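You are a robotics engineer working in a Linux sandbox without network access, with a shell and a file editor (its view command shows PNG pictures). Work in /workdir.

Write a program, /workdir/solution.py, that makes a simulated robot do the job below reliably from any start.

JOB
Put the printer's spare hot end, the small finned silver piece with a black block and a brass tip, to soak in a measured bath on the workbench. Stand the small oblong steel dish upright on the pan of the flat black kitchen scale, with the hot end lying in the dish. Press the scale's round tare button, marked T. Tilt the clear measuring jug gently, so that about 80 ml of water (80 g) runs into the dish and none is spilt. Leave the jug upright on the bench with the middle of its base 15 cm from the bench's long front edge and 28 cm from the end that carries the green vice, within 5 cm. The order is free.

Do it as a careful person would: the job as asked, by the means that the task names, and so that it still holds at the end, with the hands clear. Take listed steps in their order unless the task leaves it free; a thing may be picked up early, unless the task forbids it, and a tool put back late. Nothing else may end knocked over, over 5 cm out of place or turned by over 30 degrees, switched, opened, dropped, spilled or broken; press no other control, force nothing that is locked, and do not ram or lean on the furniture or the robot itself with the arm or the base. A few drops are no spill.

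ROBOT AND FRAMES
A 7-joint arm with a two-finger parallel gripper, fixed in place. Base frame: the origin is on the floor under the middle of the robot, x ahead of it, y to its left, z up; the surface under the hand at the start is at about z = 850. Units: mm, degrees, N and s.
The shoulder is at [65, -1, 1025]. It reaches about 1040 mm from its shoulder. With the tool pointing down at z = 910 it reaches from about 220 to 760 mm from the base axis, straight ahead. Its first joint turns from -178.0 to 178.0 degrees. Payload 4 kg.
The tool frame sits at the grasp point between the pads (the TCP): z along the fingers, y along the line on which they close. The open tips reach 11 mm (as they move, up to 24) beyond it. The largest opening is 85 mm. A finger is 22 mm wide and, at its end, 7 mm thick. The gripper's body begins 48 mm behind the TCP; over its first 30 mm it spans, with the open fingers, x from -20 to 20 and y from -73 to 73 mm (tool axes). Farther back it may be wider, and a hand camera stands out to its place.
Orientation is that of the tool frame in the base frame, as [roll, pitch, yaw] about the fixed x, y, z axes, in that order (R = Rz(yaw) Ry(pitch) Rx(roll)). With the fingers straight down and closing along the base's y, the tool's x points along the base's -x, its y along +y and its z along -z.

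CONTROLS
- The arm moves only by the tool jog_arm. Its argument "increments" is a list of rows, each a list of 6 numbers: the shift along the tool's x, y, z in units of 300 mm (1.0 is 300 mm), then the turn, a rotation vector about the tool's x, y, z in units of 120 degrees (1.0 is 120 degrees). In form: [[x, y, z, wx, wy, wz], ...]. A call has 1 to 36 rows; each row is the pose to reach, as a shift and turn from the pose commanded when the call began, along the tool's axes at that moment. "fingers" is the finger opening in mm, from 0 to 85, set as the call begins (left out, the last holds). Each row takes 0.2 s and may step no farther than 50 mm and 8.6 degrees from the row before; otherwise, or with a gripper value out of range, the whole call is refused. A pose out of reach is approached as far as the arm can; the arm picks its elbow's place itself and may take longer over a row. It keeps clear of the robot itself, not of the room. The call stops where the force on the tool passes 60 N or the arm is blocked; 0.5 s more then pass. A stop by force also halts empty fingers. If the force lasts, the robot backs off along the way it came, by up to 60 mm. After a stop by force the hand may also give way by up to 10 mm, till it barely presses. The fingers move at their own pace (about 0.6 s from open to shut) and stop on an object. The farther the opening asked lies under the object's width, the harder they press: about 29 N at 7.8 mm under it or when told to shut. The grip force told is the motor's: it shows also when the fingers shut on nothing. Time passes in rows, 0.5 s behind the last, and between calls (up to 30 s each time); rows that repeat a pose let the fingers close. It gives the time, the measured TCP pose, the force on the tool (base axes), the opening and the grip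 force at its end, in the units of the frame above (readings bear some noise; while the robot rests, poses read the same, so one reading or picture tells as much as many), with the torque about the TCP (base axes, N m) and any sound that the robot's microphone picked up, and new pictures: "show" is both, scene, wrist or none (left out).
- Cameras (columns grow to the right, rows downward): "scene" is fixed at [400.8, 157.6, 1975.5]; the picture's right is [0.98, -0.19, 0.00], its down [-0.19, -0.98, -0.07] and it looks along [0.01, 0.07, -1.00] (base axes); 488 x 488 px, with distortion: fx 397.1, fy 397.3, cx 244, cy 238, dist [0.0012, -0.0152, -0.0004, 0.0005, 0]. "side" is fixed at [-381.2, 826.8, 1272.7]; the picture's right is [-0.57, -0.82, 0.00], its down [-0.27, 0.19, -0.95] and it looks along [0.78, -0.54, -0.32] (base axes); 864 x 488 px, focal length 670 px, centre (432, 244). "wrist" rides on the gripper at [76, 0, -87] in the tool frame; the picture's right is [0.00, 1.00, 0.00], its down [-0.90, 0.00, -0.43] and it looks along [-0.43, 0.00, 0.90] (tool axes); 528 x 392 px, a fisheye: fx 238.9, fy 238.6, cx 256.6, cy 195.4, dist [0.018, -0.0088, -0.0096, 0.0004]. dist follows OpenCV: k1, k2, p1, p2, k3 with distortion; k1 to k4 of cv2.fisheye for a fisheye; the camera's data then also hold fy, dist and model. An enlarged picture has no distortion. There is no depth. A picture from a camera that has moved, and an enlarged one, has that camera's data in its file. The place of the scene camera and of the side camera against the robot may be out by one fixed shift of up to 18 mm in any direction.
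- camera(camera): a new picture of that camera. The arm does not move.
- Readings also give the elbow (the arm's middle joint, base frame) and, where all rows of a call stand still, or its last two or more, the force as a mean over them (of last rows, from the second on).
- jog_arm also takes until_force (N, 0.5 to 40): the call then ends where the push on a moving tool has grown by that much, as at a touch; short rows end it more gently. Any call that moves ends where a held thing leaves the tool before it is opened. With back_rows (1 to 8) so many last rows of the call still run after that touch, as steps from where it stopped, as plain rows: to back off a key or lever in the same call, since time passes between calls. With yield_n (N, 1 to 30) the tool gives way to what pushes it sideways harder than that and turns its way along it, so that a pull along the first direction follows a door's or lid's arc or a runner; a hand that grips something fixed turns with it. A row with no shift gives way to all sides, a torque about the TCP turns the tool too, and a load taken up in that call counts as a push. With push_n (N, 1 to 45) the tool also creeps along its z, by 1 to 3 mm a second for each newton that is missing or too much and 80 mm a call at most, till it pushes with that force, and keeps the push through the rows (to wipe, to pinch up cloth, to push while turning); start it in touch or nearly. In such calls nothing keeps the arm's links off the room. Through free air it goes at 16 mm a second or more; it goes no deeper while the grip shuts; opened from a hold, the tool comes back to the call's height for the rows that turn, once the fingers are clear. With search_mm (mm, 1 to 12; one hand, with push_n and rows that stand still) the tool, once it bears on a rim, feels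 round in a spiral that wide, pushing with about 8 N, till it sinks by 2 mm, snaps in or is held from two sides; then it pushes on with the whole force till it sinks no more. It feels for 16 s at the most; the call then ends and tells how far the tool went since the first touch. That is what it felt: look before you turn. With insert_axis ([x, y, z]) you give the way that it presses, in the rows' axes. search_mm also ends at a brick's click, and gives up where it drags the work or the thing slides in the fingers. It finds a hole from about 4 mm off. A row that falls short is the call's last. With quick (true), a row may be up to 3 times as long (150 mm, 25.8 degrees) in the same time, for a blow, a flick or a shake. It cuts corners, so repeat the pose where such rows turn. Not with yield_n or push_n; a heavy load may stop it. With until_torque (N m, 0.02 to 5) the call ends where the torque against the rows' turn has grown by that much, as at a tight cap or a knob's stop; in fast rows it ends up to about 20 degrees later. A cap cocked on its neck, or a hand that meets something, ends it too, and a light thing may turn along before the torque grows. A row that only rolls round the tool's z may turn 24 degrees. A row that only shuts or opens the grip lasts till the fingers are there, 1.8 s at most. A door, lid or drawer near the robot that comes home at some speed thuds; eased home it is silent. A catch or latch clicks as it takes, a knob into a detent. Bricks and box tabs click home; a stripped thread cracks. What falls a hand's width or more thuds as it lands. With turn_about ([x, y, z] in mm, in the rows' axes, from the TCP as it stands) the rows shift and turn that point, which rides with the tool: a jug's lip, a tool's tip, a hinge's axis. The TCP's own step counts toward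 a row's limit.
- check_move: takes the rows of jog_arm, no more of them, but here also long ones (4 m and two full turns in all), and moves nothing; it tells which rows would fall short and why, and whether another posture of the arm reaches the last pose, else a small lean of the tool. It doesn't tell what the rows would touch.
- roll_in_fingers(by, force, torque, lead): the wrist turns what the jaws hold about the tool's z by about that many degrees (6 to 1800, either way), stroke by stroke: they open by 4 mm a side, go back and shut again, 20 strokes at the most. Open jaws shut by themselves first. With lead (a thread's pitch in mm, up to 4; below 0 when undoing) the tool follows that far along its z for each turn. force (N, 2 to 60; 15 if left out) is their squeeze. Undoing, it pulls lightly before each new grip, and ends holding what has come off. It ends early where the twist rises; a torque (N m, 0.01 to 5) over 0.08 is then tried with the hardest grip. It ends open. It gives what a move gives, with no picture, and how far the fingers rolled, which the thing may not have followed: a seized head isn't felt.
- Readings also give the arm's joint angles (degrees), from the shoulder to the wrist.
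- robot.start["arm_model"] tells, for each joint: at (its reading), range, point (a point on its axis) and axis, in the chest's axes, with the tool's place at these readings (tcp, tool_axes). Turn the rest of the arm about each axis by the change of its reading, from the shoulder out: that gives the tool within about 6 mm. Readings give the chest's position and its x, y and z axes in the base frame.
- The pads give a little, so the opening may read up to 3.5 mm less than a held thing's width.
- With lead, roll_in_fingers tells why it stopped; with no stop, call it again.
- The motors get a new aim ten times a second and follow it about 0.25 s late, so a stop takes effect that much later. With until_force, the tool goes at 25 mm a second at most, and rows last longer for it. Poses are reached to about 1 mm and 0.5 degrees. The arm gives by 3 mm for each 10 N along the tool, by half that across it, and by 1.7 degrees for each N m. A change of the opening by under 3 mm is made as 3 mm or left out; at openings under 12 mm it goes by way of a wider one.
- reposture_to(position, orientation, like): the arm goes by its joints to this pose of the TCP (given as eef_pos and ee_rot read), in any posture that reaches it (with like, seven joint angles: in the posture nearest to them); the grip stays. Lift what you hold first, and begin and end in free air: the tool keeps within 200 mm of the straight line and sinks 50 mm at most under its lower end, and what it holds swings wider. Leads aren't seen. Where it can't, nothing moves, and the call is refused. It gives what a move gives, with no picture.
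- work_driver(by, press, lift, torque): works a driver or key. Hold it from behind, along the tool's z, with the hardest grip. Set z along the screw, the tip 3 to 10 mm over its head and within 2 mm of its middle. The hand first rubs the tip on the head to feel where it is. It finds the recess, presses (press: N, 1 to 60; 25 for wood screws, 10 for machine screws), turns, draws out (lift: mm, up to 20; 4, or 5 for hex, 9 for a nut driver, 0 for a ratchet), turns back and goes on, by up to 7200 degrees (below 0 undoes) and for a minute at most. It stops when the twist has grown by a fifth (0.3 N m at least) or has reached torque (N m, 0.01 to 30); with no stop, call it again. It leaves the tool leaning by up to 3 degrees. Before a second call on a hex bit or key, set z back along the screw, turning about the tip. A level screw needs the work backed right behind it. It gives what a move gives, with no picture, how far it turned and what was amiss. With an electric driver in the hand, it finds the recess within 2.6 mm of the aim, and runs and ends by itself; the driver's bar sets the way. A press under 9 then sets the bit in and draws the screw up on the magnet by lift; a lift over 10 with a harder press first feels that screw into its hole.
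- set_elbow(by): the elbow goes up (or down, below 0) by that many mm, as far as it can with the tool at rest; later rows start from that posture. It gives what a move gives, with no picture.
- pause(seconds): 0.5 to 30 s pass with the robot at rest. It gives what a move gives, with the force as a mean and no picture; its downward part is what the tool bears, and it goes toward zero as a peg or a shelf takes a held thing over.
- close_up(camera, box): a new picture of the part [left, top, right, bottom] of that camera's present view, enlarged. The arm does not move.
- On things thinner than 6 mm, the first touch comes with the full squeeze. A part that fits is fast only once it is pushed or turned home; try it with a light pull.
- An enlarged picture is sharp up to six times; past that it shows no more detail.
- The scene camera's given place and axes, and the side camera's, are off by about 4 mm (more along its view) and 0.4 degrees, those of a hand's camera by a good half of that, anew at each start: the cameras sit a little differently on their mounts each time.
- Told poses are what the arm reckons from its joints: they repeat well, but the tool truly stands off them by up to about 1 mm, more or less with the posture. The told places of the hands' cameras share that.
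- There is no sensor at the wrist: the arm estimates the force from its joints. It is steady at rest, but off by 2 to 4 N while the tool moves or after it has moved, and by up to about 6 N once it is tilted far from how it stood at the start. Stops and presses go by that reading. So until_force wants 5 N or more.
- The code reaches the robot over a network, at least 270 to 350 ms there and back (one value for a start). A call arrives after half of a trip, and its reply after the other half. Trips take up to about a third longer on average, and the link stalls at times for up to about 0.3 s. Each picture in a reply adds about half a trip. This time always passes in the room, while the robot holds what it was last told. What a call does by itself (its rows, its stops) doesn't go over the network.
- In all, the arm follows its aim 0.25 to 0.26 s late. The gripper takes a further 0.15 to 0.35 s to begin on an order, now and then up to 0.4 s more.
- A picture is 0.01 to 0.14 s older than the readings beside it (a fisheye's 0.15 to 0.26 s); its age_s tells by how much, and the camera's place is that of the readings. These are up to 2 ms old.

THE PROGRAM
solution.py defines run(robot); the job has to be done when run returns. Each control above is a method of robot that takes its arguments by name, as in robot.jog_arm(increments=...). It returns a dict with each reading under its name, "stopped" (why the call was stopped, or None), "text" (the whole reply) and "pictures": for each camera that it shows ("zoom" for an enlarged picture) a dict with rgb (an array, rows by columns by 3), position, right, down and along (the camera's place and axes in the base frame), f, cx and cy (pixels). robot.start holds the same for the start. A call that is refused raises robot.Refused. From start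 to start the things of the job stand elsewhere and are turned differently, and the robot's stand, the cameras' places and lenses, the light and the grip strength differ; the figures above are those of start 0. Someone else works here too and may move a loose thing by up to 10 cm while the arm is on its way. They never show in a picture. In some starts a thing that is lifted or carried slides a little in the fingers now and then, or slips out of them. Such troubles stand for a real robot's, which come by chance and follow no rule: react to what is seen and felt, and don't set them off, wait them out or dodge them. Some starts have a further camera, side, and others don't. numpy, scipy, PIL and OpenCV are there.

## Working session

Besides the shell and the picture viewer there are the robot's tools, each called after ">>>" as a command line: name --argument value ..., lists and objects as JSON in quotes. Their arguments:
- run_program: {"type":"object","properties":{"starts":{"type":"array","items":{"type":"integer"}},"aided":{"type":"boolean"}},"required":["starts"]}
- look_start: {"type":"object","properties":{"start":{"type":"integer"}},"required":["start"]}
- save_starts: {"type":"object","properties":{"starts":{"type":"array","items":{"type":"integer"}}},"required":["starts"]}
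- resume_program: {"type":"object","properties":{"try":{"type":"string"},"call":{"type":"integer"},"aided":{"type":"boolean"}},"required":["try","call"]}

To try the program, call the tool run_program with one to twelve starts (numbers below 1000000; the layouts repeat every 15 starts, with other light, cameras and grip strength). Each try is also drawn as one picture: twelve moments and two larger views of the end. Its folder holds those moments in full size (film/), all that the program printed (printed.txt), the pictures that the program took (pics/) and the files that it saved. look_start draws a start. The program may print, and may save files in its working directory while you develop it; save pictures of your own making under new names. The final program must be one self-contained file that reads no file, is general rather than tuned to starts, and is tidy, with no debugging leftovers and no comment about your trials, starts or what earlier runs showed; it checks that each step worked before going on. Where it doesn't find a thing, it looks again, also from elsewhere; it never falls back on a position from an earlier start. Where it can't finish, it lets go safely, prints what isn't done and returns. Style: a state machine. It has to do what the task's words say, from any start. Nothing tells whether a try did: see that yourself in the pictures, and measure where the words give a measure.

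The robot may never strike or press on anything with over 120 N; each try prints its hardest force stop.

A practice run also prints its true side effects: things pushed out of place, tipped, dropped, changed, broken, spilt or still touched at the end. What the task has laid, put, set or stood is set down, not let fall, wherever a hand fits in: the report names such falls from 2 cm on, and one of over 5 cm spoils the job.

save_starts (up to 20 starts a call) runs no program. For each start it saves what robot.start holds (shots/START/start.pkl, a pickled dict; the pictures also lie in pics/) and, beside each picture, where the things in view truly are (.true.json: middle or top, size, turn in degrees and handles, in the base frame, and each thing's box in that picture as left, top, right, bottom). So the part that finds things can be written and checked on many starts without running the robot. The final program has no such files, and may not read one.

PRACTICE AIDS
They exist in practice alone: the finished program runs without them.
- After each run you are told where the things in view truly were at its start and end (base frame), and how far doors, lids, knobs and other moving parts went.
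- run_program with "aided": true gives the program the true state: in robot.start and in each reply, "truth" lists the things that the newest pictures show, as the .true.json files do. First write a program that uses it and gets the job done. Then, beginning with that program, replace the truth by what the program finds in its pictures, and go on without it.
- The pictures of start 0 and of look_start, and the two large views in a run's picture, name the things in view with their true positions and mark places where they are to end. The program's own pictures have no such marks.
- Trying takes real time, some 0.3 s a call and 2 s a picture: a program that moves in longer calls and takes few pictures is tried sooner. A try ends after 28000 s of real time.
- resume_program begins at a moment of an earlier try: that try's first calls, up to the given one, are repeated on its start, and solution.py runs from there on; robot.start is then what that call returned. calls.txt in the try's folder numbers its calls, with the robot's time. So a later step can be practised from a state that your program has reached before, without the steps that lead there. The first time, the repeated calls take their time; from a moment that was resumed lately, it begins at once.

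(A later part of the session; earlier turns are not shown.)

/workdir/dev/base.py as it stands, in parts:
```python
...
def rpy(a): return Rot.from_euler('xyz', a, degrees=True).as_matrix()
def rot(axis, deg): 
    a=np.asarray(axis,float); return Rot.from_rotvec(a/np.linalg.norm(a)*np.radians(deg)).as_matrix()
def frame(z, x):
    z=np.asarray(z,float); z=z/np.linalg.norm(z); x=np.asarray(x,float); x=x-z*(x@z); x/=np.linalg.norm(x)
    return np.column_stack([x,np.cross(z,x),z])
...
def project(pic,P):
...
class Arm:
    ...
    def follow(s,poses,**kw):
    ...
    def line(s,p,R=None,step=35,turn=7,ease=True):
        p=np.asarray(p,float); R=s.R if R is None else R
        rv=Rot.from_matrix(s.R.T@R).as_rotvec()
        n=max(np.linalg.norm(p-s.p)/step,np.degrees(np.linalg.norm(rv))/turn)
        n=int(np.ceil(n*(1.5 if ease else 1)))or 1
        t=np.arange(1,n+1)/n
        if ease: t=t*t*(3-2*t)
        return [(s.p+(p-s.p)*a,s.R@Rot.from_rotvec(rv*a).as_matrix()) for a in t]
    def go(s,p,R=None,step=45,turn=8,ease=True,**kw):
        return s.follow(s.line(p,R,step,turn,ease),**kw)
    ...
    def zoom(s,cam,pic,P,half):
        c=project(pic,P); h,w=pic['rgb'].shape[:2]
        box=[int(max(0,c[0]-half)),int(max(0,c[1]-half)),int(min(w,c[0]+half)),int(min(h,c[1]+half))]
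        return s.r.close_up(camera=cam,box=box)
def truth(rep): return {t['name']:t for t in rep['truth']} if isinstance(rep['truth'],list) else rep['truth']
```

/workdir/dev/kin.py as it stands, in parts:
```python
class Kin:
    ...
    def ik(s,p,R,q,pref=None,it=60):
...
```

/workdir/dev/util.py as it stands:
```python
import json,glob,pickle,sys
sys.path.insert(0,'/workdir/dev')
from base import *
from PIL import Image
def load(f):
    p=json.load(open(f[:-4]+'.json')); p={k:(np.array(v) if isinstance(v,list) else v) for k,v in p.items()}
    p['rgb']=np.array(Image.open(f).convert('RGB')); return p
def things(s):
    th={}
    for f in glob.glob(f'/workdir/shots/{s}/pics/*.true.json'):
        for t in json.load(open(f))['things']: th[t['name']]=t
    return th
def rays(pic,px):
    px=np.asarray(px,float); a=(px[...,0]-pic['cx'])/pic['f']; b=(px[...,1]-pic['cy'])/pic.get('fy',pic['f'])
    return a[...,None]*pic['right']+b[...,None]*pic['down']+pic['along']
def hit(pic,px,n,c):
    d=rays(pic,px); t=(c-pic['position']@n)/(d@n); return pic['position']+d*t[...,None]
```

>>> run_program --starts '[11]' --aided true

```text
start 11: the program ran to its end; ended at 92 s after 31 calls; force stops 0; side effects: water jug is still touched; steel dish was let fall 3 cm into its place; picture: runs/009_start11/film.png
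truly, at the start (base frame, mm): spare hot end middle [550.0, 243.0, 861.0], turned 141.0 degrees; steel dish middle [622.0, 304.0, 864.0], turned -139.0 degrees; kitchen scale tare button middle [206.0, 529.0, 869.0], slid to -0.0 (shut 0.0, open 2.0); measuring jug middle [686.0, 191.0, 922.0], turned -45.0 degrees; workbench top [403.0, 346.0, 850.0], turned -135.0 degrees; kitchen scale pan top [241.0, 641.0, 868.0], turned -45.0 degrees; small bolt middle [261.0, 455.0, 854.0], turned -115.0 degrees; small bolt middle [273.0, 492.0, 854.0], turned -5.0 degrees; red wire end middle [382.0, 347.0, 851.0], turned -75.0 degrees; green circuit board middle [346.0, 467.0, 858.0], turned -135.0 degrees; blue circuit board middle [400.0, 414.0, 858.0], turned -125.0 degrees; nail brush middle [453.0, 297.0, 867.0], turned -53.0 degrees; blue wire end middle [315.0, 535.0, 851.0], turned -120.0 degrees; cordless soldering iron middle [545.0, 559.0, 1029.0], turned -135.0 degrees; half printed block middle [385.0, 555.0, 858.0], turned -108.0 degrees; kitchen scale middle [228.0, 629.0, 859.0], turned -45.0 degrees
truly, at the end (base frame, mm): spare hot end middle [550.0, 243.0, 861.0], turned 141.0 degrees; steel dish middle [239.0, 642.0, 882.0], turned -29.0 degrees; kitchen scale tare button middle [206.0, 529.0, 869.0], slid to -0.0 (shut 0.0, open 2.0); measuring jug middle [318.0, 554.0, 1007.0], turned -45.0 degrees; workbench top [403.0, 346.0, 850.0], turned -135.0 degrees; kitchen scale pan top [241.0, 641.0, 868.0], turned -45.0 degrees; small bolt middle [273.0, 492.0, 854.0], turned -5.0 degrees; blue wire end middle [315.0, 535.0, 851.0], turned -120.0 degrees; green circuit board middle [346.0, 467.0, 858.0], turned -135.0 degrees; small bolt middle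 [261.0, 455.0, 854.0], turned -115.0 degrees; half printed block middle [385.0, 555.0, 858.0], turned -108.0 degrees; hot plate dial middle [388.0, 623.0, 880.0], turned to 0.0 degrees (shut 0.0, open 220.0); black wire end middle [317.0, 411.0, 851.0], turned -35.0 degrees; kitchen scale middle [228.0, 629.0, 859.0], turned -45.0 degrees; cordless soldering iron middle [545.0, 559.0, 1029.0], turned -135.0 degrees; solder paste tin middle [440.0, 550.0, 858.0], turned -45.0 degrees
truly, parts that move: kitchen scale tare button slides from 0 (shut) to 2 (open) mm: -0 at the start, -0 to 2 on the way, -0 at the end; sprung charger contact slides from 0 (shut) to 5 (open) mm: -0 at the start, -0 to -0 on the way, -0 at the end; soldering dial turns from 0 (shut) to 220 (open) degrees: 0 at the start, 0 to 0 on the way, 0 at the end; bath dial turns from 0 (shut) to 120 (open) degrees: 0 at the start, 0 to 0 on the way, 0 at the end; hot plate dial turns from 0 (shut) to 220 (open) degrees: 0 at the start, 0 to 0 on the way, 0 at the end; dryer dial turns from 0 (shut) to 270 (open) degrees: 0 at the start, 0 to 0 on the way, 0 at the end
66.0, 51.0, -19.6, 44.7, 15.3, 86.3, -109.8] elb [198.0, 295.0, 1291.0] None
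STOP stopped in row 5: the force on the tool changed by as much as was asked; the commanded pose now lies on the row's line, as far along as the tool got
set t 31.9 p [248.8, 604.5, 901.8] err [0. 0. 0.] rerr [0. 0. 0.] F [-0.8, -1.0, 3.7] M [0.22, -0.15, 0.03] gap 2.6 34.8 q [65.2, 52.8, -18.9, 52.4, 15.2, 76.7, -110.6] elb [205.1, 301.0, 1281.1] stopped in row 5: the force on the tool changed by as much as was asked; the commanded pose now lies on the row's line, as far along as the tool got
    steel dish [[241.0, 642.0, 882.0], -30.0, 0]
hot end t 45.7 p [572.0, 230.9, 902.5] err [ 8.01 -0.77 21.5 ] rerr [1.18 4.21 0.46] F [0.1, -4.4, 28.3] M [-1.25, -1.51, -0.13] gap 0.0 32.1 q [18.2, 40.1, -14.0, 77.1, 14.1, 61.7, -74.7] elb [318.1, 79.0, 1348.2] None
    spare hot end [[550.0, 243.0, 861.0], 141.0, 0]
lay t 55.1 p [244.0, 639.2, 895.4] err [-0.46  0.2   0.4 ] rerr [-0.2  0.2 -0.4] F [0.4, -2.4, 3.7] M [0.23, -0.03, 0.08] gap 0.0 30.0 q [69.1, 58.6, -16.2, 40.3, 14.0, 82.6, -109.2] elb [193.0, 333.0, 1245.1] None
open t 57.4 p [244.1, 639.3, 895.3] err [-0.36  0.3   0.3 ] rerr [-0.1  0.1 -0.4] F [0.3, -1.2, 4.5] M [0.27, 0.01, 0.07] gap 26.7 0.0 q [69.0, 58.6, -16.2, 40.5, 14.0, 82.4, -109.2] elb [193.9, 332.1, 1245.9] None
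    spare hot end [[550.0, 243.0, 861.0], 141.0, 0]
    steel dish [[241.0, 641.0, 882.0], -30.0, 0]
    steel dish [[241.0, 640.0, 901.0], -30.0, 0]
    spare hot end [[550.0, 243.0, 861.0], 141.0, 0]
press t 65.7 p [206.2, 528.8, 892.1] err [ 0.2 -0.2  3.1] rerr [-0.1  0.2 -0.4] F [-0.6, -2.3, 7.6] M [0.2, -0.09, 0.17] gap 0.0 29.3 q [64.1, 41.7, -19.0, 77.0, 14.1, 63.7, -114.5] elb [187.0, 247.9, 1340.1] None
jug t 77.8 p [666.3, 147.4, 978.8] err [0.61 2.24 1.8 ] rerr [ 0.08 -0.11 -0.39] F [-1.7, 1.7, 0.3] M [0.11, -0.12, 0.15] gap 5.0 38.4 q [6.1, 39.6, -16.2, 64.2, 13.0, 67.3, -32.7] elb [325.9, 22.8, 1350.0] None
    measuring jug [[689.0, 191.0, 922.0], -51.0, 0]
lift t 81.6 p [666.9, 146.1, 1048.0] err [1.21 0.94 1.  ] rerr [-0.14  0.   -0.3 ] F [-0.2, -1.5, -8.0] M [-0.24, -0.07, 0.01] gap 5.0 37.9 q [7.0, 38.1, -16.0, 54.0, 12.1, 78.7, -31.2] elb [316.9, 26.0, 1356.9] None
at pan t 91.4 p [297.0, 513.3, 1067.1] err [-0.57 -0.42 -0.9 ] rerr [-0.14  0.   -0.3 ] F [0.7, -2.1, -7.3] M [-0.01, 0.09, -0.02] gap 5.3 38.4 q [60.7, 33.5, -19.4, 59.2, 20.5, 85.3, -88.8] elb [178.0, 198.0, 1377.1] None
    measuring jug [[318.0, 554.0, 1007.0], -45.0, 5]
```

```bash
cd /workdir; cat runs/009_start11/printed.txt | sed -e 's/ elb .*\] / /; s/stopped in row.*//' | cut -c1-180; tail -2 runs/009_start11/calls.txt
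```

```text
dish t 21.9 p [585.0, 308.8, 883.6] err [ 0.24  0.07 -0.4 ] rerr [ 0.2 -0.2 -0.1] F [-0.4, -1.1, 2.4] M [0.21, -0.07, 0.01] gap 2.6 35.1 q [32.6, 48.2, 4.9, 62.6, -3.7, 69.1, -167.
    steel dish [[623.0, 304.0, 864.0], -139.0, 0]
over pan t 28.5 p [248.3, 603.9, 961.6] err [-0.35 -0.35 -0.4 ] rerr [-0.1  0.2  0.2] F [1.1, -2.5, 0.2] M [0.36, 0.07, -0.09] gap 2.6 34.8 q [66.0, 51.0, -19.6, 44.7, 15.3, 86.3, 
STOP 
set t 31.9 p [248.8, 604.5, 901.8] err [0. 0. 0.] rerr [0. 0. 0.] F [-0.8, -1.0, 3.7] M [0.22, -0.15, 0.03] gap 2.6 34.8 q [65.2, 52.8, -18.9, 52.4, 15.2, 76.7, -110.6] 
    steel dish [[241.0, 642.0, 882.0], -30.0, 0]
hot end t 45.7 p [572.0, 230.9, 902.5] err [ 8.01 -0.77 21.5 ] rerr [1.18 4.21 0.46] F [0.1, -4.4, 28.3] M [-1.25, -1.51, -0.13] gap 0.0 32.1 q [18.2, 40.1, -14.0, 77.1, 14.1, 61.7
    spare hot end [[550.0, 243.0, 861.0], 141.0, 0]
lay t 55.1 p [244.0, 639.2, 895.4] err [-0.46  0.2   0.4 ] rerr [-0.2  0.2 -0.4] F [0.4, -2.4, 3.7] M [0.23, -0.03, 0.08] gap 0.0 30.0 q [69.1, 58.6, -16.2, 40.3, 14.0, 82.6, -109.
open t 57.4 p [244.1, 639.3, 895.3] err [-0.36  0.3   0.3 ] rerr [-0.1  0.1 -0.4] F [0.3, -1.2, 4.5] M [0.27, 0.01, 0.07] gap 26.7 0.0 q [69.0, 58.6, -16.2, 40.5, 14.0, 82.4, -109.
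    spare hot end [[550.0, 243.0, 861.0], 141.0, 0]
    steel dish [[241.0, 641.0, 882.0], -30.0, 0]
    steel dish [[241.0, 640.0, 901.0], -30.0, 0]
    spare hot end [[550.0, 243.0, 861.0], 141.0, 0]
press t 65.7 p [206.2, 528.8, 892.1] err [ 0.2 -0.2  3.1] rerr [-0.1  0.2 -0.4] F [-0.6, -2.3, 7.6] M [0.2, -0.09, 0.17] gap 0.0 29.3 q [64.1, 41.7, -19.0, 77.0, 14.1, 63.7, -114.5
jug t 77.8 p [666.3, 147.4, 978.8] err [0.61 2.24 1.8 ] rerr [ 0.08 -0.11 -0.39] F [-1.7, 1.7, 0.3] M [0.11, -0.12, 0.15] gap 5.0 38.4 q [6.1, 39.6, -16.2, 64.2, 13.0, 67.3, -32.7]
    measuring jug [[689.0, 191.0, 922.0], -51.0, 0]
lift t 81.6 p [666.9, 146.1, 1048.0] err [1.21 0.94 1.  ] rerr [-0.14  0.   -0.3 ] F [-0.2, -1.5, -8.0] M [-0.24, -0.07, 0.01] gap 5.0 37.9 q [7.0, 38.1, -16.0, 54.0, 12.1, 78.7, -
at pan t 91.4 p [297.0, 513.3, 1067.1] err [-0.57 -0.42 -0.9 ] rerr [-0.14  0.   -0.3 ] F [0.7, -2.1, -7.3] M [-0.01, 0.09, -0.02] gap 5.3 38.4 q [60.7, 33.5, -19.4, 59.2, 20.5, 85
    measuring jug [[318.0, 554.0, 1007.0], -45.0, 5]
30 89.8 s jog_arm
31 91.4 s jog_arm
```

```bash
cd /workdir; cat > dev/e8.py <<'E'
def repost(a,K,p,R,like):
    q,e=K.ik(p,R,like,pref=np.array(like,float))
    a.last=a.r.reposture_to(position=[float(x) for x in p],orientation=[float(x) for x in Rot.from_matrix(R).as_euler('xyz',degrees=True)],like=[float(x) for x in q]); a.p,a.R=np.array(p),R
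def hold(a,n=5,**kw): return a.follow([(a.p,a.R)]*n,**kw)
def run(robot):
    a=Arm(robot); K=Kin(robot.start); T=truth(robot.start); SD=robot.start['pictures']['side']
    p=np.array([450,50,1100.]); d=p-SD['position']; d[2]=0; d/=np.linalg.norm(d)
    p[2]=1150
    repost(a,K,p,frame(-Z,d),[10,45,0,50,0,70,0]); hold(a,fingers=27)
    def z(P,h):
        c=project(SD,P); robot.close_up(camera='side',box=[int(c[0]-h*1.77),int(c[1]-h),int(c[0]+h*1.77),int(c[1]+h)]); print(a.last['eef_pos'],a.last['ee_rot'])
    z(p+20*Z,45); z(p+110*Z,130)
    a.go(p,frame(-Z,np.cross(d,Z))); z(p+110*Z,130)
    t=T['measuring jug']
    for az,tap,depth in [(45,.06,16),(52,.06,16),(60,.06,16),(67,.06,16),(75,.06,16),(82,.06,16),(90,.06,16),(60,.0,16),(75,0.,16),(60,.06,24)]:
        e=rot(Z,t['yaw'])@[1,0,0]; ax=np.array(t['centre'])-13.5*e; ax[2]=850
        n=rot(Z,-az)@e; tg=np.cross(Z,n); up=Z*np.cos(tap)+n*np.sin(tap)
        h=ax+n*(57.5-depth*.06)+Z*(145-depth); R=frame(-up,tg)
        a.go(h+55*up,R,fingers=24); a.go(h,step=25); hold(a,fingers=0); g0=a.last['finger_gap']; f0=np.array(a.last['force'])@n
        a.go(h+25*Z,step=6,show='wrist'); t2=truth(a.last)['measuring jug']
        print(az,tap,depth,'gap',g0,a.last['finger_gap'],'fn %.1f'%f0,'dyaw',t2['yaw']-t['yaw'],'tilt',t2['tilt'],'dc',(np.array(t2['centre'])-t['centre']-25*Z)@np.array([n,tg,Z]).T,'dh',t2['handles'][0][2]-955)
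        a.go(h,step=6); hold(a,fingers=24); a.go(h+55*up,show='wrist'); t=truth(a.last)['measuring jug']
E
cat dev/base.py dev/kin.py dev/e8.py > solution.py
```

```text
(no output)
```

>>> run_program --starts '[5]' --aided true

```text
start 5: the program crashed; ended at 9 s after 4 calls; force stops 0; side effects: none; picture: runs/010_start5/film.png
truly, at the start (base frame, mm): spare hot end middle [501.0, 273.0, 861.0], turned -60.0 degrees; steel dish middle [587.0, 340.0, 864.0], turned -139.0 degrees; kitchen scale tare button middle [171.0, 564.0, 869.0], slid to -0.0 (shut 0.0, open 2.0); measuring jug middle [650.0, 226.0, 922.0], turned -45.0 degrees; workbench top [368.0, 382.0, 850.0], turned -135.0 degrees; kitchen scale pan top [206.0, 677.0, 868.0], turned -45.0 degrees; green circuit board middle [311.0, 502.0, 858.0], turned -135.0 degrees; blue circuit board middle [364.0, 449.0, 858.0], turned -125.0 degrees
truly, at the end (base frame, mm): spare hot end middle [501.0, 273.0, 861.0], turned -60.0 degrees; steel dish middle [587.0, 340.0, 864.0], turned -139.0 degrees; kitchen scale tare button middle [171.0, 564.0, 869.0], slid to -0.0 (shut 0.0, open 2.0); measuring jug middle [650.0, 226.0, 922.0], turned -45.0 degrees; workbench top [368.0, 382.0, 850.0], turned -135.0 degrees; kitchen scale pan top [206.0, 677.0, 868.0], turned -45.0 degrees; small bolt middle [550.0, 187.0, 854.0], turned 65.0 degrees; printed gear middle [636.0, 106.0, 854.0], turned -135.0 degrees; felt applicator middle [728.0, 92.0, 872.0], turned -125.0 degrees; nail brush middle [417.0, 332.0, 867.0], turned -53.0 degrees; sponge middle [745.0, 7.0, 866.0]; purple battery cell middle [514.0, 362.0, 859.0], turned -142.0 degrees
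truly, parts that move: kitchen scale tare button slides from 0 (shut) to 2 (open) mm: -0 at the start, -0 to -0 on the way, -0 at the end
[450.0, 50.0, 1150.0] [-179.8, 0.0, 75.2]
Traceback (most recent call last):
  File "solution.py", line 94, in run
    z(p+20*Z,45); z(p+110*Z,130)
                  ~^^^^^^^^^^^^^
  File "solution.py", line 93, in z
    c=project(SD,P); robot.close_up(camera='side',box=[int(c[0]-h*1.77),int(c[1]-h),int(c[0]+h*1.77),int(c[1]+h)]); print(a.last['eef_pos'],a.last['ee_rot'])
                     ~~~~~~~~~~~~~~^^^^^^^^^^^^^^^^^^^^^^^^^^^^^^^^^^^^^^^^^^^^^^^^^^^^^^^^^^^^^^^^^^^^^^^^^^^^^^^
Refused: -48 is not a number from 0 to 488
```

```bash
cd /workdir; cat > dev/j2.py <<'E'
from util import *
import re
L=[l for l in open('/workdir/runs/010_start5/printed.txt') if l.startswith('[')]
fs=sorted(glob.glob('/workdir/runs/010_start5/pics/*zoom.png')); out=[]
for i,(f,l) in enumerate(zip(fs,L)):
    v=[float(x) for x in re.findall(r'-?\d+\.\d+',l)]; p=np.array(v[:3]); R=rpy(v[3:]); pic=load(f)
    k,w,top=(8,45,55) if i==0 else (3,120,225)
    xs=np.arange(-w,w,1/k); zs=np.arange(top,top-800/k,-1/k)[:800]
    G=p+xs[None,:,None]*R[:,1 if i<2 else 0]+zs[:,None,None]*Z
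    m=project(pic,G).astype(np.float32); im=cv2.remap(pic['rgb'],m[...,0],m[...,1],cv2.INTER_CUBIC)
    im=(255*(im/255.)**.5).astype(np.uint8); st=10 if i==0 else 20
    for x in range(-w//st*st,w,st): cv2.line(im,((x+w)*k,0),((x+w)*k,800),(0,255,255) if x else (255,0,0),1)
    for z in range(-40,top,st): cv2.line(im,(0,(top-z)*k),(2*w*k,(top-z)*k),(0,255,255) if z else (255,0,0),1)
    out.append(im)
Image.fromarray(np.hstack(out)).save('/workdir/dev/m0.png')
E
cd dev; python3 j2.py
```

```text
(no output)
```

View /workdir/dev/m0.png

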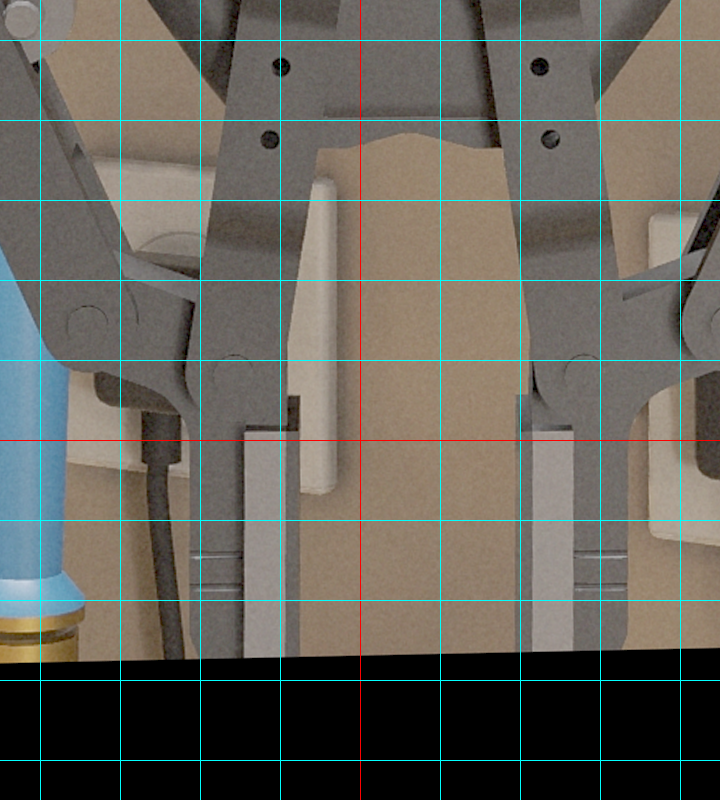

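```bash
cd /workdir; sed -i 's/p\[2\]=1150/p[2]=1030/; s/z(p+20\*Z,45)/z(p+5*Z,45)/; s/box=\[int(c\[0\]-h\*1.77),int(c\[1\]-h),/box=[int(c[0]-h*1.77),max(0,int(c[1]-h)),/' dev/e8.py; cat dev/base.py dev/kin.py dev/e8.py > solution.py
```

```text
(no output)
```

>>> run_program --starts '[5]' --aided true

```text
start 5: the program ran to its end; ended at 159 s after 76 calls; force stops 0; side effects: none; picture: runs/011_start5/film.png
truly, at the start (base frame, mm): spare hot end middle [501.0, 273.0, 861.0], turned -60.0 degrees; steel dish middle [587.0, 340.0, 864.0], turned -139.0 degrees; kitchen scale tare button middle [171.0, 564.0, 869.0], slid to -0.0 (shut 0.0, open 2.0); measuring jug middle [650.0, 226.0, 922.0], turned -45.0 degrees; workbench top [368.0, 382.0, 850.0], turned -135.0 degrees; kitchen scale pan top [206.0, 677.0, 868.0], turned -45.0 degrees; green circuit board middle [311.0, 502.0, 858.0], turned -135.0 degrees; blue circuit board middle [364.0, 449.0, 858.0], turned -125.0 degrees
truly, at the end (base frame, mm): spare hot end middle [501.0, 273.0, 861.0], turned -60.0 degrees; steel dish middle [587.0, 340.0, 864.0], turned -139.0 degrees; kitchen scale tare button middle [171.0, 564.0, 869.0], slid to -0.0 (shut 0.0, open 2.0); measuring jug middle [646.0, 192.0, 922.0], turned -53.0 degrees; workbench top [368.0, 382.0, 850.0], turned -135.0 degrees; kitchen scale pan top [206.0, 677.0, 868.0], turned -45.0 degrees; printed gear middle [636.0, 106.0, 854.0], turned -135.0 degrees; small bolt middle [550.0, 187.0, 854.0], turned 65.0 degrees; felt applicator middle [728.0, 92.0, 872.0], turned -125.0 degrees; bath dial middle [752.0, 272.0, 887.0], turned to 0.0 degrees (shut 0.0, open 120.0); bed glue tin middle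 [788.0, 173.0, 860.0], turned -135.0 degrees; sponge middle [745.0, 7.0, 866.0]; purple battery cell middle [514.0, 362.0, 859.0], turned -142.0 degrees; ultrasonic bath middle [790.0, 366.0, 912.0], turned -135.0 degrees; nail brush middle [417.0, 332.0, 867.0], turned -53.0 degrees; green battery cell middle [479.0, 397.0, 859.0], turned -130.0 degrees
truly, parts that move: kitchen scale tare button slides from 0 (shut) to 2 (open) mm: -0 at the start, -0 to -0 on the way, -0 at the end; bath dial turns from 0 (shut) to 120 (open) degrees: 0 at the start, 0 to 0 on the way, 0 at the end
[450.1, 49.9, 1030.0] [-180.0, 0.2, 75.5]
[450.1, 49.9, 1030.0] [-180.0, 0.2, 75.5]
[449.8, 50.3, 1029.8] [-179.9, 0.1, -14.7]
45 0.06 16 gap 5.3 5.3 fn -2.2 dyaw 0.0 tilt 1 dc [ 2.  1. -1.] dh 0.0
52 0.06 16 gap 4.4 4.4 fn -1.0 dyaw 0.0 tilt 1 dc [ 1.86  1.24 -1.  ] dh -1.0
60 0.06 16 gap 4.0 4.0 fn -1.0 dyaw -2.0 tilt 2 dc [ 2.9   0.78 -1.  ] dh -1.0
67 0.06 16 gap 5.3 5.3 fn -0.5 dyaw -1.0 tilt 2 dc [ 2.76  1.17 -2.  ] dh -2.0
75 0.06 16 gap 4.8 4.8 fn -1.9 dyaw -2.0 tilt 1 dc [ 2.23  0.17 -1.  ] dh -1.0
82 0.06 16 gap 3.5 4.0 fn -0.4 dyaw -1.0 tilt 2 dc [ 2.94  1.16 -1.  ] dh -2.0
90 0.06 16 gap 5.3 5.3 fn -1.2 dyaw -2.0 tilt 1 dc [ 1.31  1.51 -2.  ] dh -2.0
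60 0.0 16 gap 5.3 4.0 fn -1.7 dyaw -1.0 tilt 5 dc [ 5.96  1.22 -4.  ] dh -1.0
75 0.0 16 gap 5.5 4.8 fn -1.4 dyaw -2.0 tilt 5 dc [ 6.62  1.1  -5.  ] dh -3.0
60 0.06 24 gap 4.0 4.0 fn -1.1 dyaw -1.0 tilt 2 dc [ 2.78  1.12 -2.  ] dh -1.0
```

```bash
cd /workdir/dev; sed -i 's/010_start5/011_start5/g' j2.py; python3 j2.py
```

```text
(no output)
```

View /workdir/dev/m0.png

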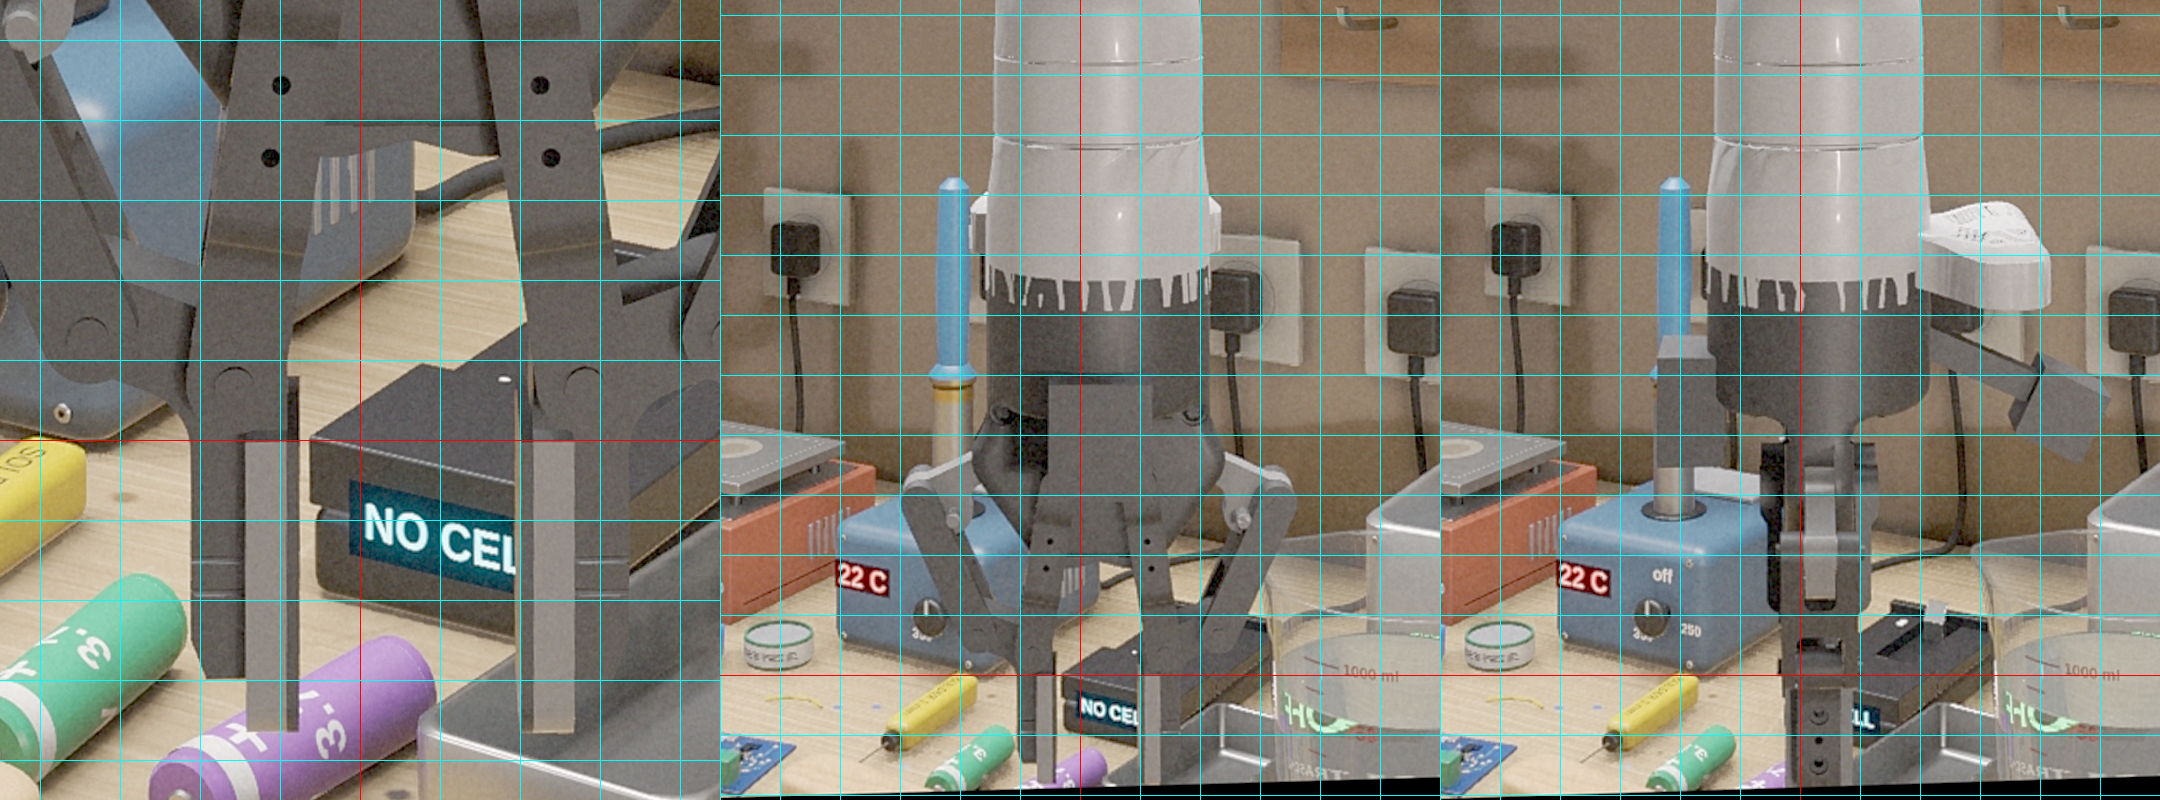

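```bash
cd /workdir; ls; ls dev runs; cat dev/base.py dev/kin.py dev/util.py dev/mont.py
```

```text
dev
pics
runs
shots
solution.py
start0
dev:
base.py
e1.py
e2.py
e3.py
e4.py
e5.py
e6.py
e7.py
e8.py
j1.py
j2.py
k1.py
kin.py
ls_truth.py
m0.png
m1.png
mont.py
util.py

runs:
002_start4
003_start15
003_start2
003_start5
003_start6
003_start8
003_start9
004_start5
005_start5
006_start10
007_start10
008_start10
009_start11
010_start5
011_start5
import numpy as np, cv2, pickle, os, time
from scipy.spatial.transform import Rotation as Rot, Slerp
np.set_printoptions(precision=2, suppress=True, linewidth=160)
def rpy(a): return Rot.from_euler('xyz', a, degrees=True).as_matrix()
def rot(axis, deg): 
    a=np.asarray(axis,float); return Rot.from_rotvec(a/np.linalg.norm(a)*np.radians(deg)).as_matrix()
def frame(z, x):
    z=np.asarray(z,float); z=z/np.linalg.norm(z); x=np.asarray(x,float); x=x-z*(x@z); x/=np.linalg.norm(x)
    return np.column_stack([x,np.cross(z,x),z])
Z=np.array([0,0,1.]); U=np.array([1,-1,0])/2**.5; V=np.array([1,1,0])/2**.5
def project(pic,P):
    P=np.asarray(P,float); d=P-np.asarray(pic['position'])
    x=d@np.asarray(pic['right']); y=d@np.asarray(pic['down']); z=d@np.asarray(pic['along'])
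    m=pic.get('model'); k=pic.get('dist'); fy=pic.get('fy',pic['f'])
    if m=='fisheye':
        r=np.hypot(x,y)+1e-9; t=np.arctan2(r,z); t2=t*t
        s=t*(1+t2*(k[0]+t2*(k[1]+t2*(k[2]+t2*k[3]))))/r; a,b=x*s,y*s
    else:
        a,b=x/z,y/z
        if m=='radial':
            r2=a*a+b*b; s=1+r2*(k[0]+r2*(k[1]+r2*k[4]))
            a,b=a*s+2*k[2]*a*b+k[3]*(r2+2*a*a), b*s+k[2]*(r2+2*b*b)+2*k[3]*a*b
    return np.stack([pic['cx']+pic['f']*a,pic['cy']+fy*b],-1)
class Arm:
    def __init__(s,robot):
        s.r=robot; s.last=robot.start; s.sync()
    def sync(s):
        s.p=np.array(s.last['eef_pos'],float); s.R=rpy(s.last['ee_rot'])
    def rows(s,poses):
        return [list(s.R.T@(p-s.p)/300)+list(np.degrees(Rot.from_matrix(s.R.T@R).as_rotvec())/120) for p,R in poses]
    def follow(s,poses,**kw):
        show=kw.pop('show',None)
        for i in range(0,len(poses),36):
            ch=poses[i:i+36]; k=dict(kw)
            if show and i+36>=len(poses): k['show']=show
            s.last=s.r.jog_arm(increments=[[float(x) for x in r] for r in s.rows(ch)],**k)
            if s.last['stopped']:
                print('STOP',s.last['stopped']); s.sync(); break
            s.p,s.R=np.array(ch[-1][0],float),ch[-1][1]
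        return s.last
    def line(s,p,R=None,step=35,turn=7,ease=True):
        p=np.asarray(p,float); R=s.R if R is None else R
        rv=Rot.from_matrix(s.R.T@R).as_rotvec()
        n=max(np.linalg.norm(p-s.p)/step,np.degrees(np.linalg.norm(rv))/turn)
        n=int(np.ceil(n*(1.5 if ease else 1)))or 1
        t=np.arange(1,n+1)/n
        if ease: t=t*t*(3-2*t)
        return [(s.p+(p-s.p)*a,s.R@Rot.from_rotvec(rv*a).as_matrix()) for a in t]
    def go(s,p,R=None,step=45,turn=8,ease=True,**kw):
        return s.follow(s.line(p,R,step,turn,ease),**kw)
    def say(s,tag=''):
        l=s.last
        print(tag,'t',l['time'],'p',l['eef_pos'],'err',np.array(l['eef_pos'])-s.p,'rerr',np.degrees(Rot.from_matrix(s.R.T@rpy(l['ee_rot'])).as_rotvec()),'F',l['force'],'M',l['moment'],'gap',l['finger_gap'],l['finger_force'],'q',l['joint angles'],'elb',l['elbow'],l['stopped'])
    def zoom(s,cam,pic,P,half):
        c=project(pic,P); h,w=pic['rgb'].shape[:2]
        box=[int(max(0,c[0]-half)),int(max(0,c[1]-half)),int(min(w,c[0]+half)),int(min(h,c[1]+half))]
        return s.r.close_up(camera=cam,box=box)
def truth(rep): return {t['name']:t for t in rep['truth']} if isinstance(rep['truth'],list) else rep['truth']
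class Kin:
    def __init__(s,start):
        m=start['arm_model']; s.at=np.array(m['at']); s.lo,s.hi=np.array(m['range']).T
        A=np.array(start['chest axes']).T; o=np.array(start['chest position'])
        s.pt=np.array(m['point'])@A.T+o; s.ax=np.array(m['axis'])@A.T; s.ax/=np.linalg.norm(s.ax,axis=1)[:,None]
        s.tcp=A@np.array(m['tcp'])+o; s.R0=Rot.from_matrix(A@np.array(m['tool_axes']).T).as_matrix()
    def fk(s,q):
        Rs=Rot.from_rotvec(s.ax*np.radians(q-s.at)[:,None]).as_matrix()
        R=np.eye(3); t=np.zeros(3); pts=[]; axs=[]
        for i in range(7):
            pts.append(R@s.pt[i]+t); axs.append(R@s.ax[i])
            t=t+R@(s.pt[i]-Rs[i]@s.pt[i]); R=R@Rs[i]
        return R@s.tcp+t,R@s.R0,np.array(pts),np.array(axs)
    def ik(s,p,R,q,pref=None,it=60):
        q=np.array(q,float)
        for k in range(it):
            pc,Rc,pts,axs=s.fk(q)
            e=np.r_[(p-pc)/300,Rot.from_matrix(R@Rc.T).as_rotvec()]
            J=np.vstack([np.cross(axs,pc-pts).T/300,axs.T])
            Ji=J.T@np.linalg.inv(J@J.T+1e-3*np.eye(6)); d=Ji@e
            if pref is not None and k<it-15: d+=(np.eye(7)-Ji@J)@np.radians(pref-q)*0.3
            elif np.abs(e).max()<5e-4: break
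            d=np.degrees(d); d*=min(1,15/(np.abs(d).max()+1e-9)); q=np.clip(q+d,s.lo,s.hi)
        return q,np.linalg.norm(e)*300
import json,glob,pickle,sys
sys.path.insert(0,'/workdir/dev')
from base import *
from PIL import Image
def load(f):
    p=json.load(open(f[:-4]+'.json')); p={k:(np.array(v) if isinstance(v,list) else v) for k,v in p.items()}
    p['rgb']=np.array(Image.open(f).convert('RGB')); return p
def things(s):
    th={}
    for f in glob.glob(f'/workdir/shots/{s}/pics/*.true.json'):
        for t in json.load(open(f))['things']: th[t['name']]=t
    return th
def rays(pic,px):
    px=np.asarray(px,float); a=(px[...,0]-pic['cx'])/pic['f']; b=(px[...,1]-pic['cy'])/pic.get('fy',pic['f'])
    return a[...,None]*pic['right']+b[...,None]*pic['down']+pic['along']
def hit(pic,px,n,c):
    d=rays(pic,px); t=(c-pic['position']@n)/(d@n); return pic['position']+d*t[...,None]
import sys,glob
from PIL import Image, ImageDraw
# mont.py out cols cell files...
out,cols,cell=sys.argv[1],int(sys.argv[2]),int(sys.argv[3]); fs=sys.argv[4:]
ims=[]
for f in fs:
    a=Image.open(f).convert('RGB'); k=cell/a.size[0]; a=a.resize((cell,int(a.size[1]*k)),Image.LANCZOS); ImageDraw.Draw(a).text((3,3),'/'.join(f.split('/')[-3:]).replace('pics/',''),fill=(255,0,255)); ims.append(a)
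h=max(a.size[1] for a in ims); im=Image.new('RGB',(cell*cols,h*((len(ims)+cols-1)//cols)))
for i,a in enumerate(ims): im.paste(a,(cell*(i%cols),h*(i//cols)))
im.save(out)
```

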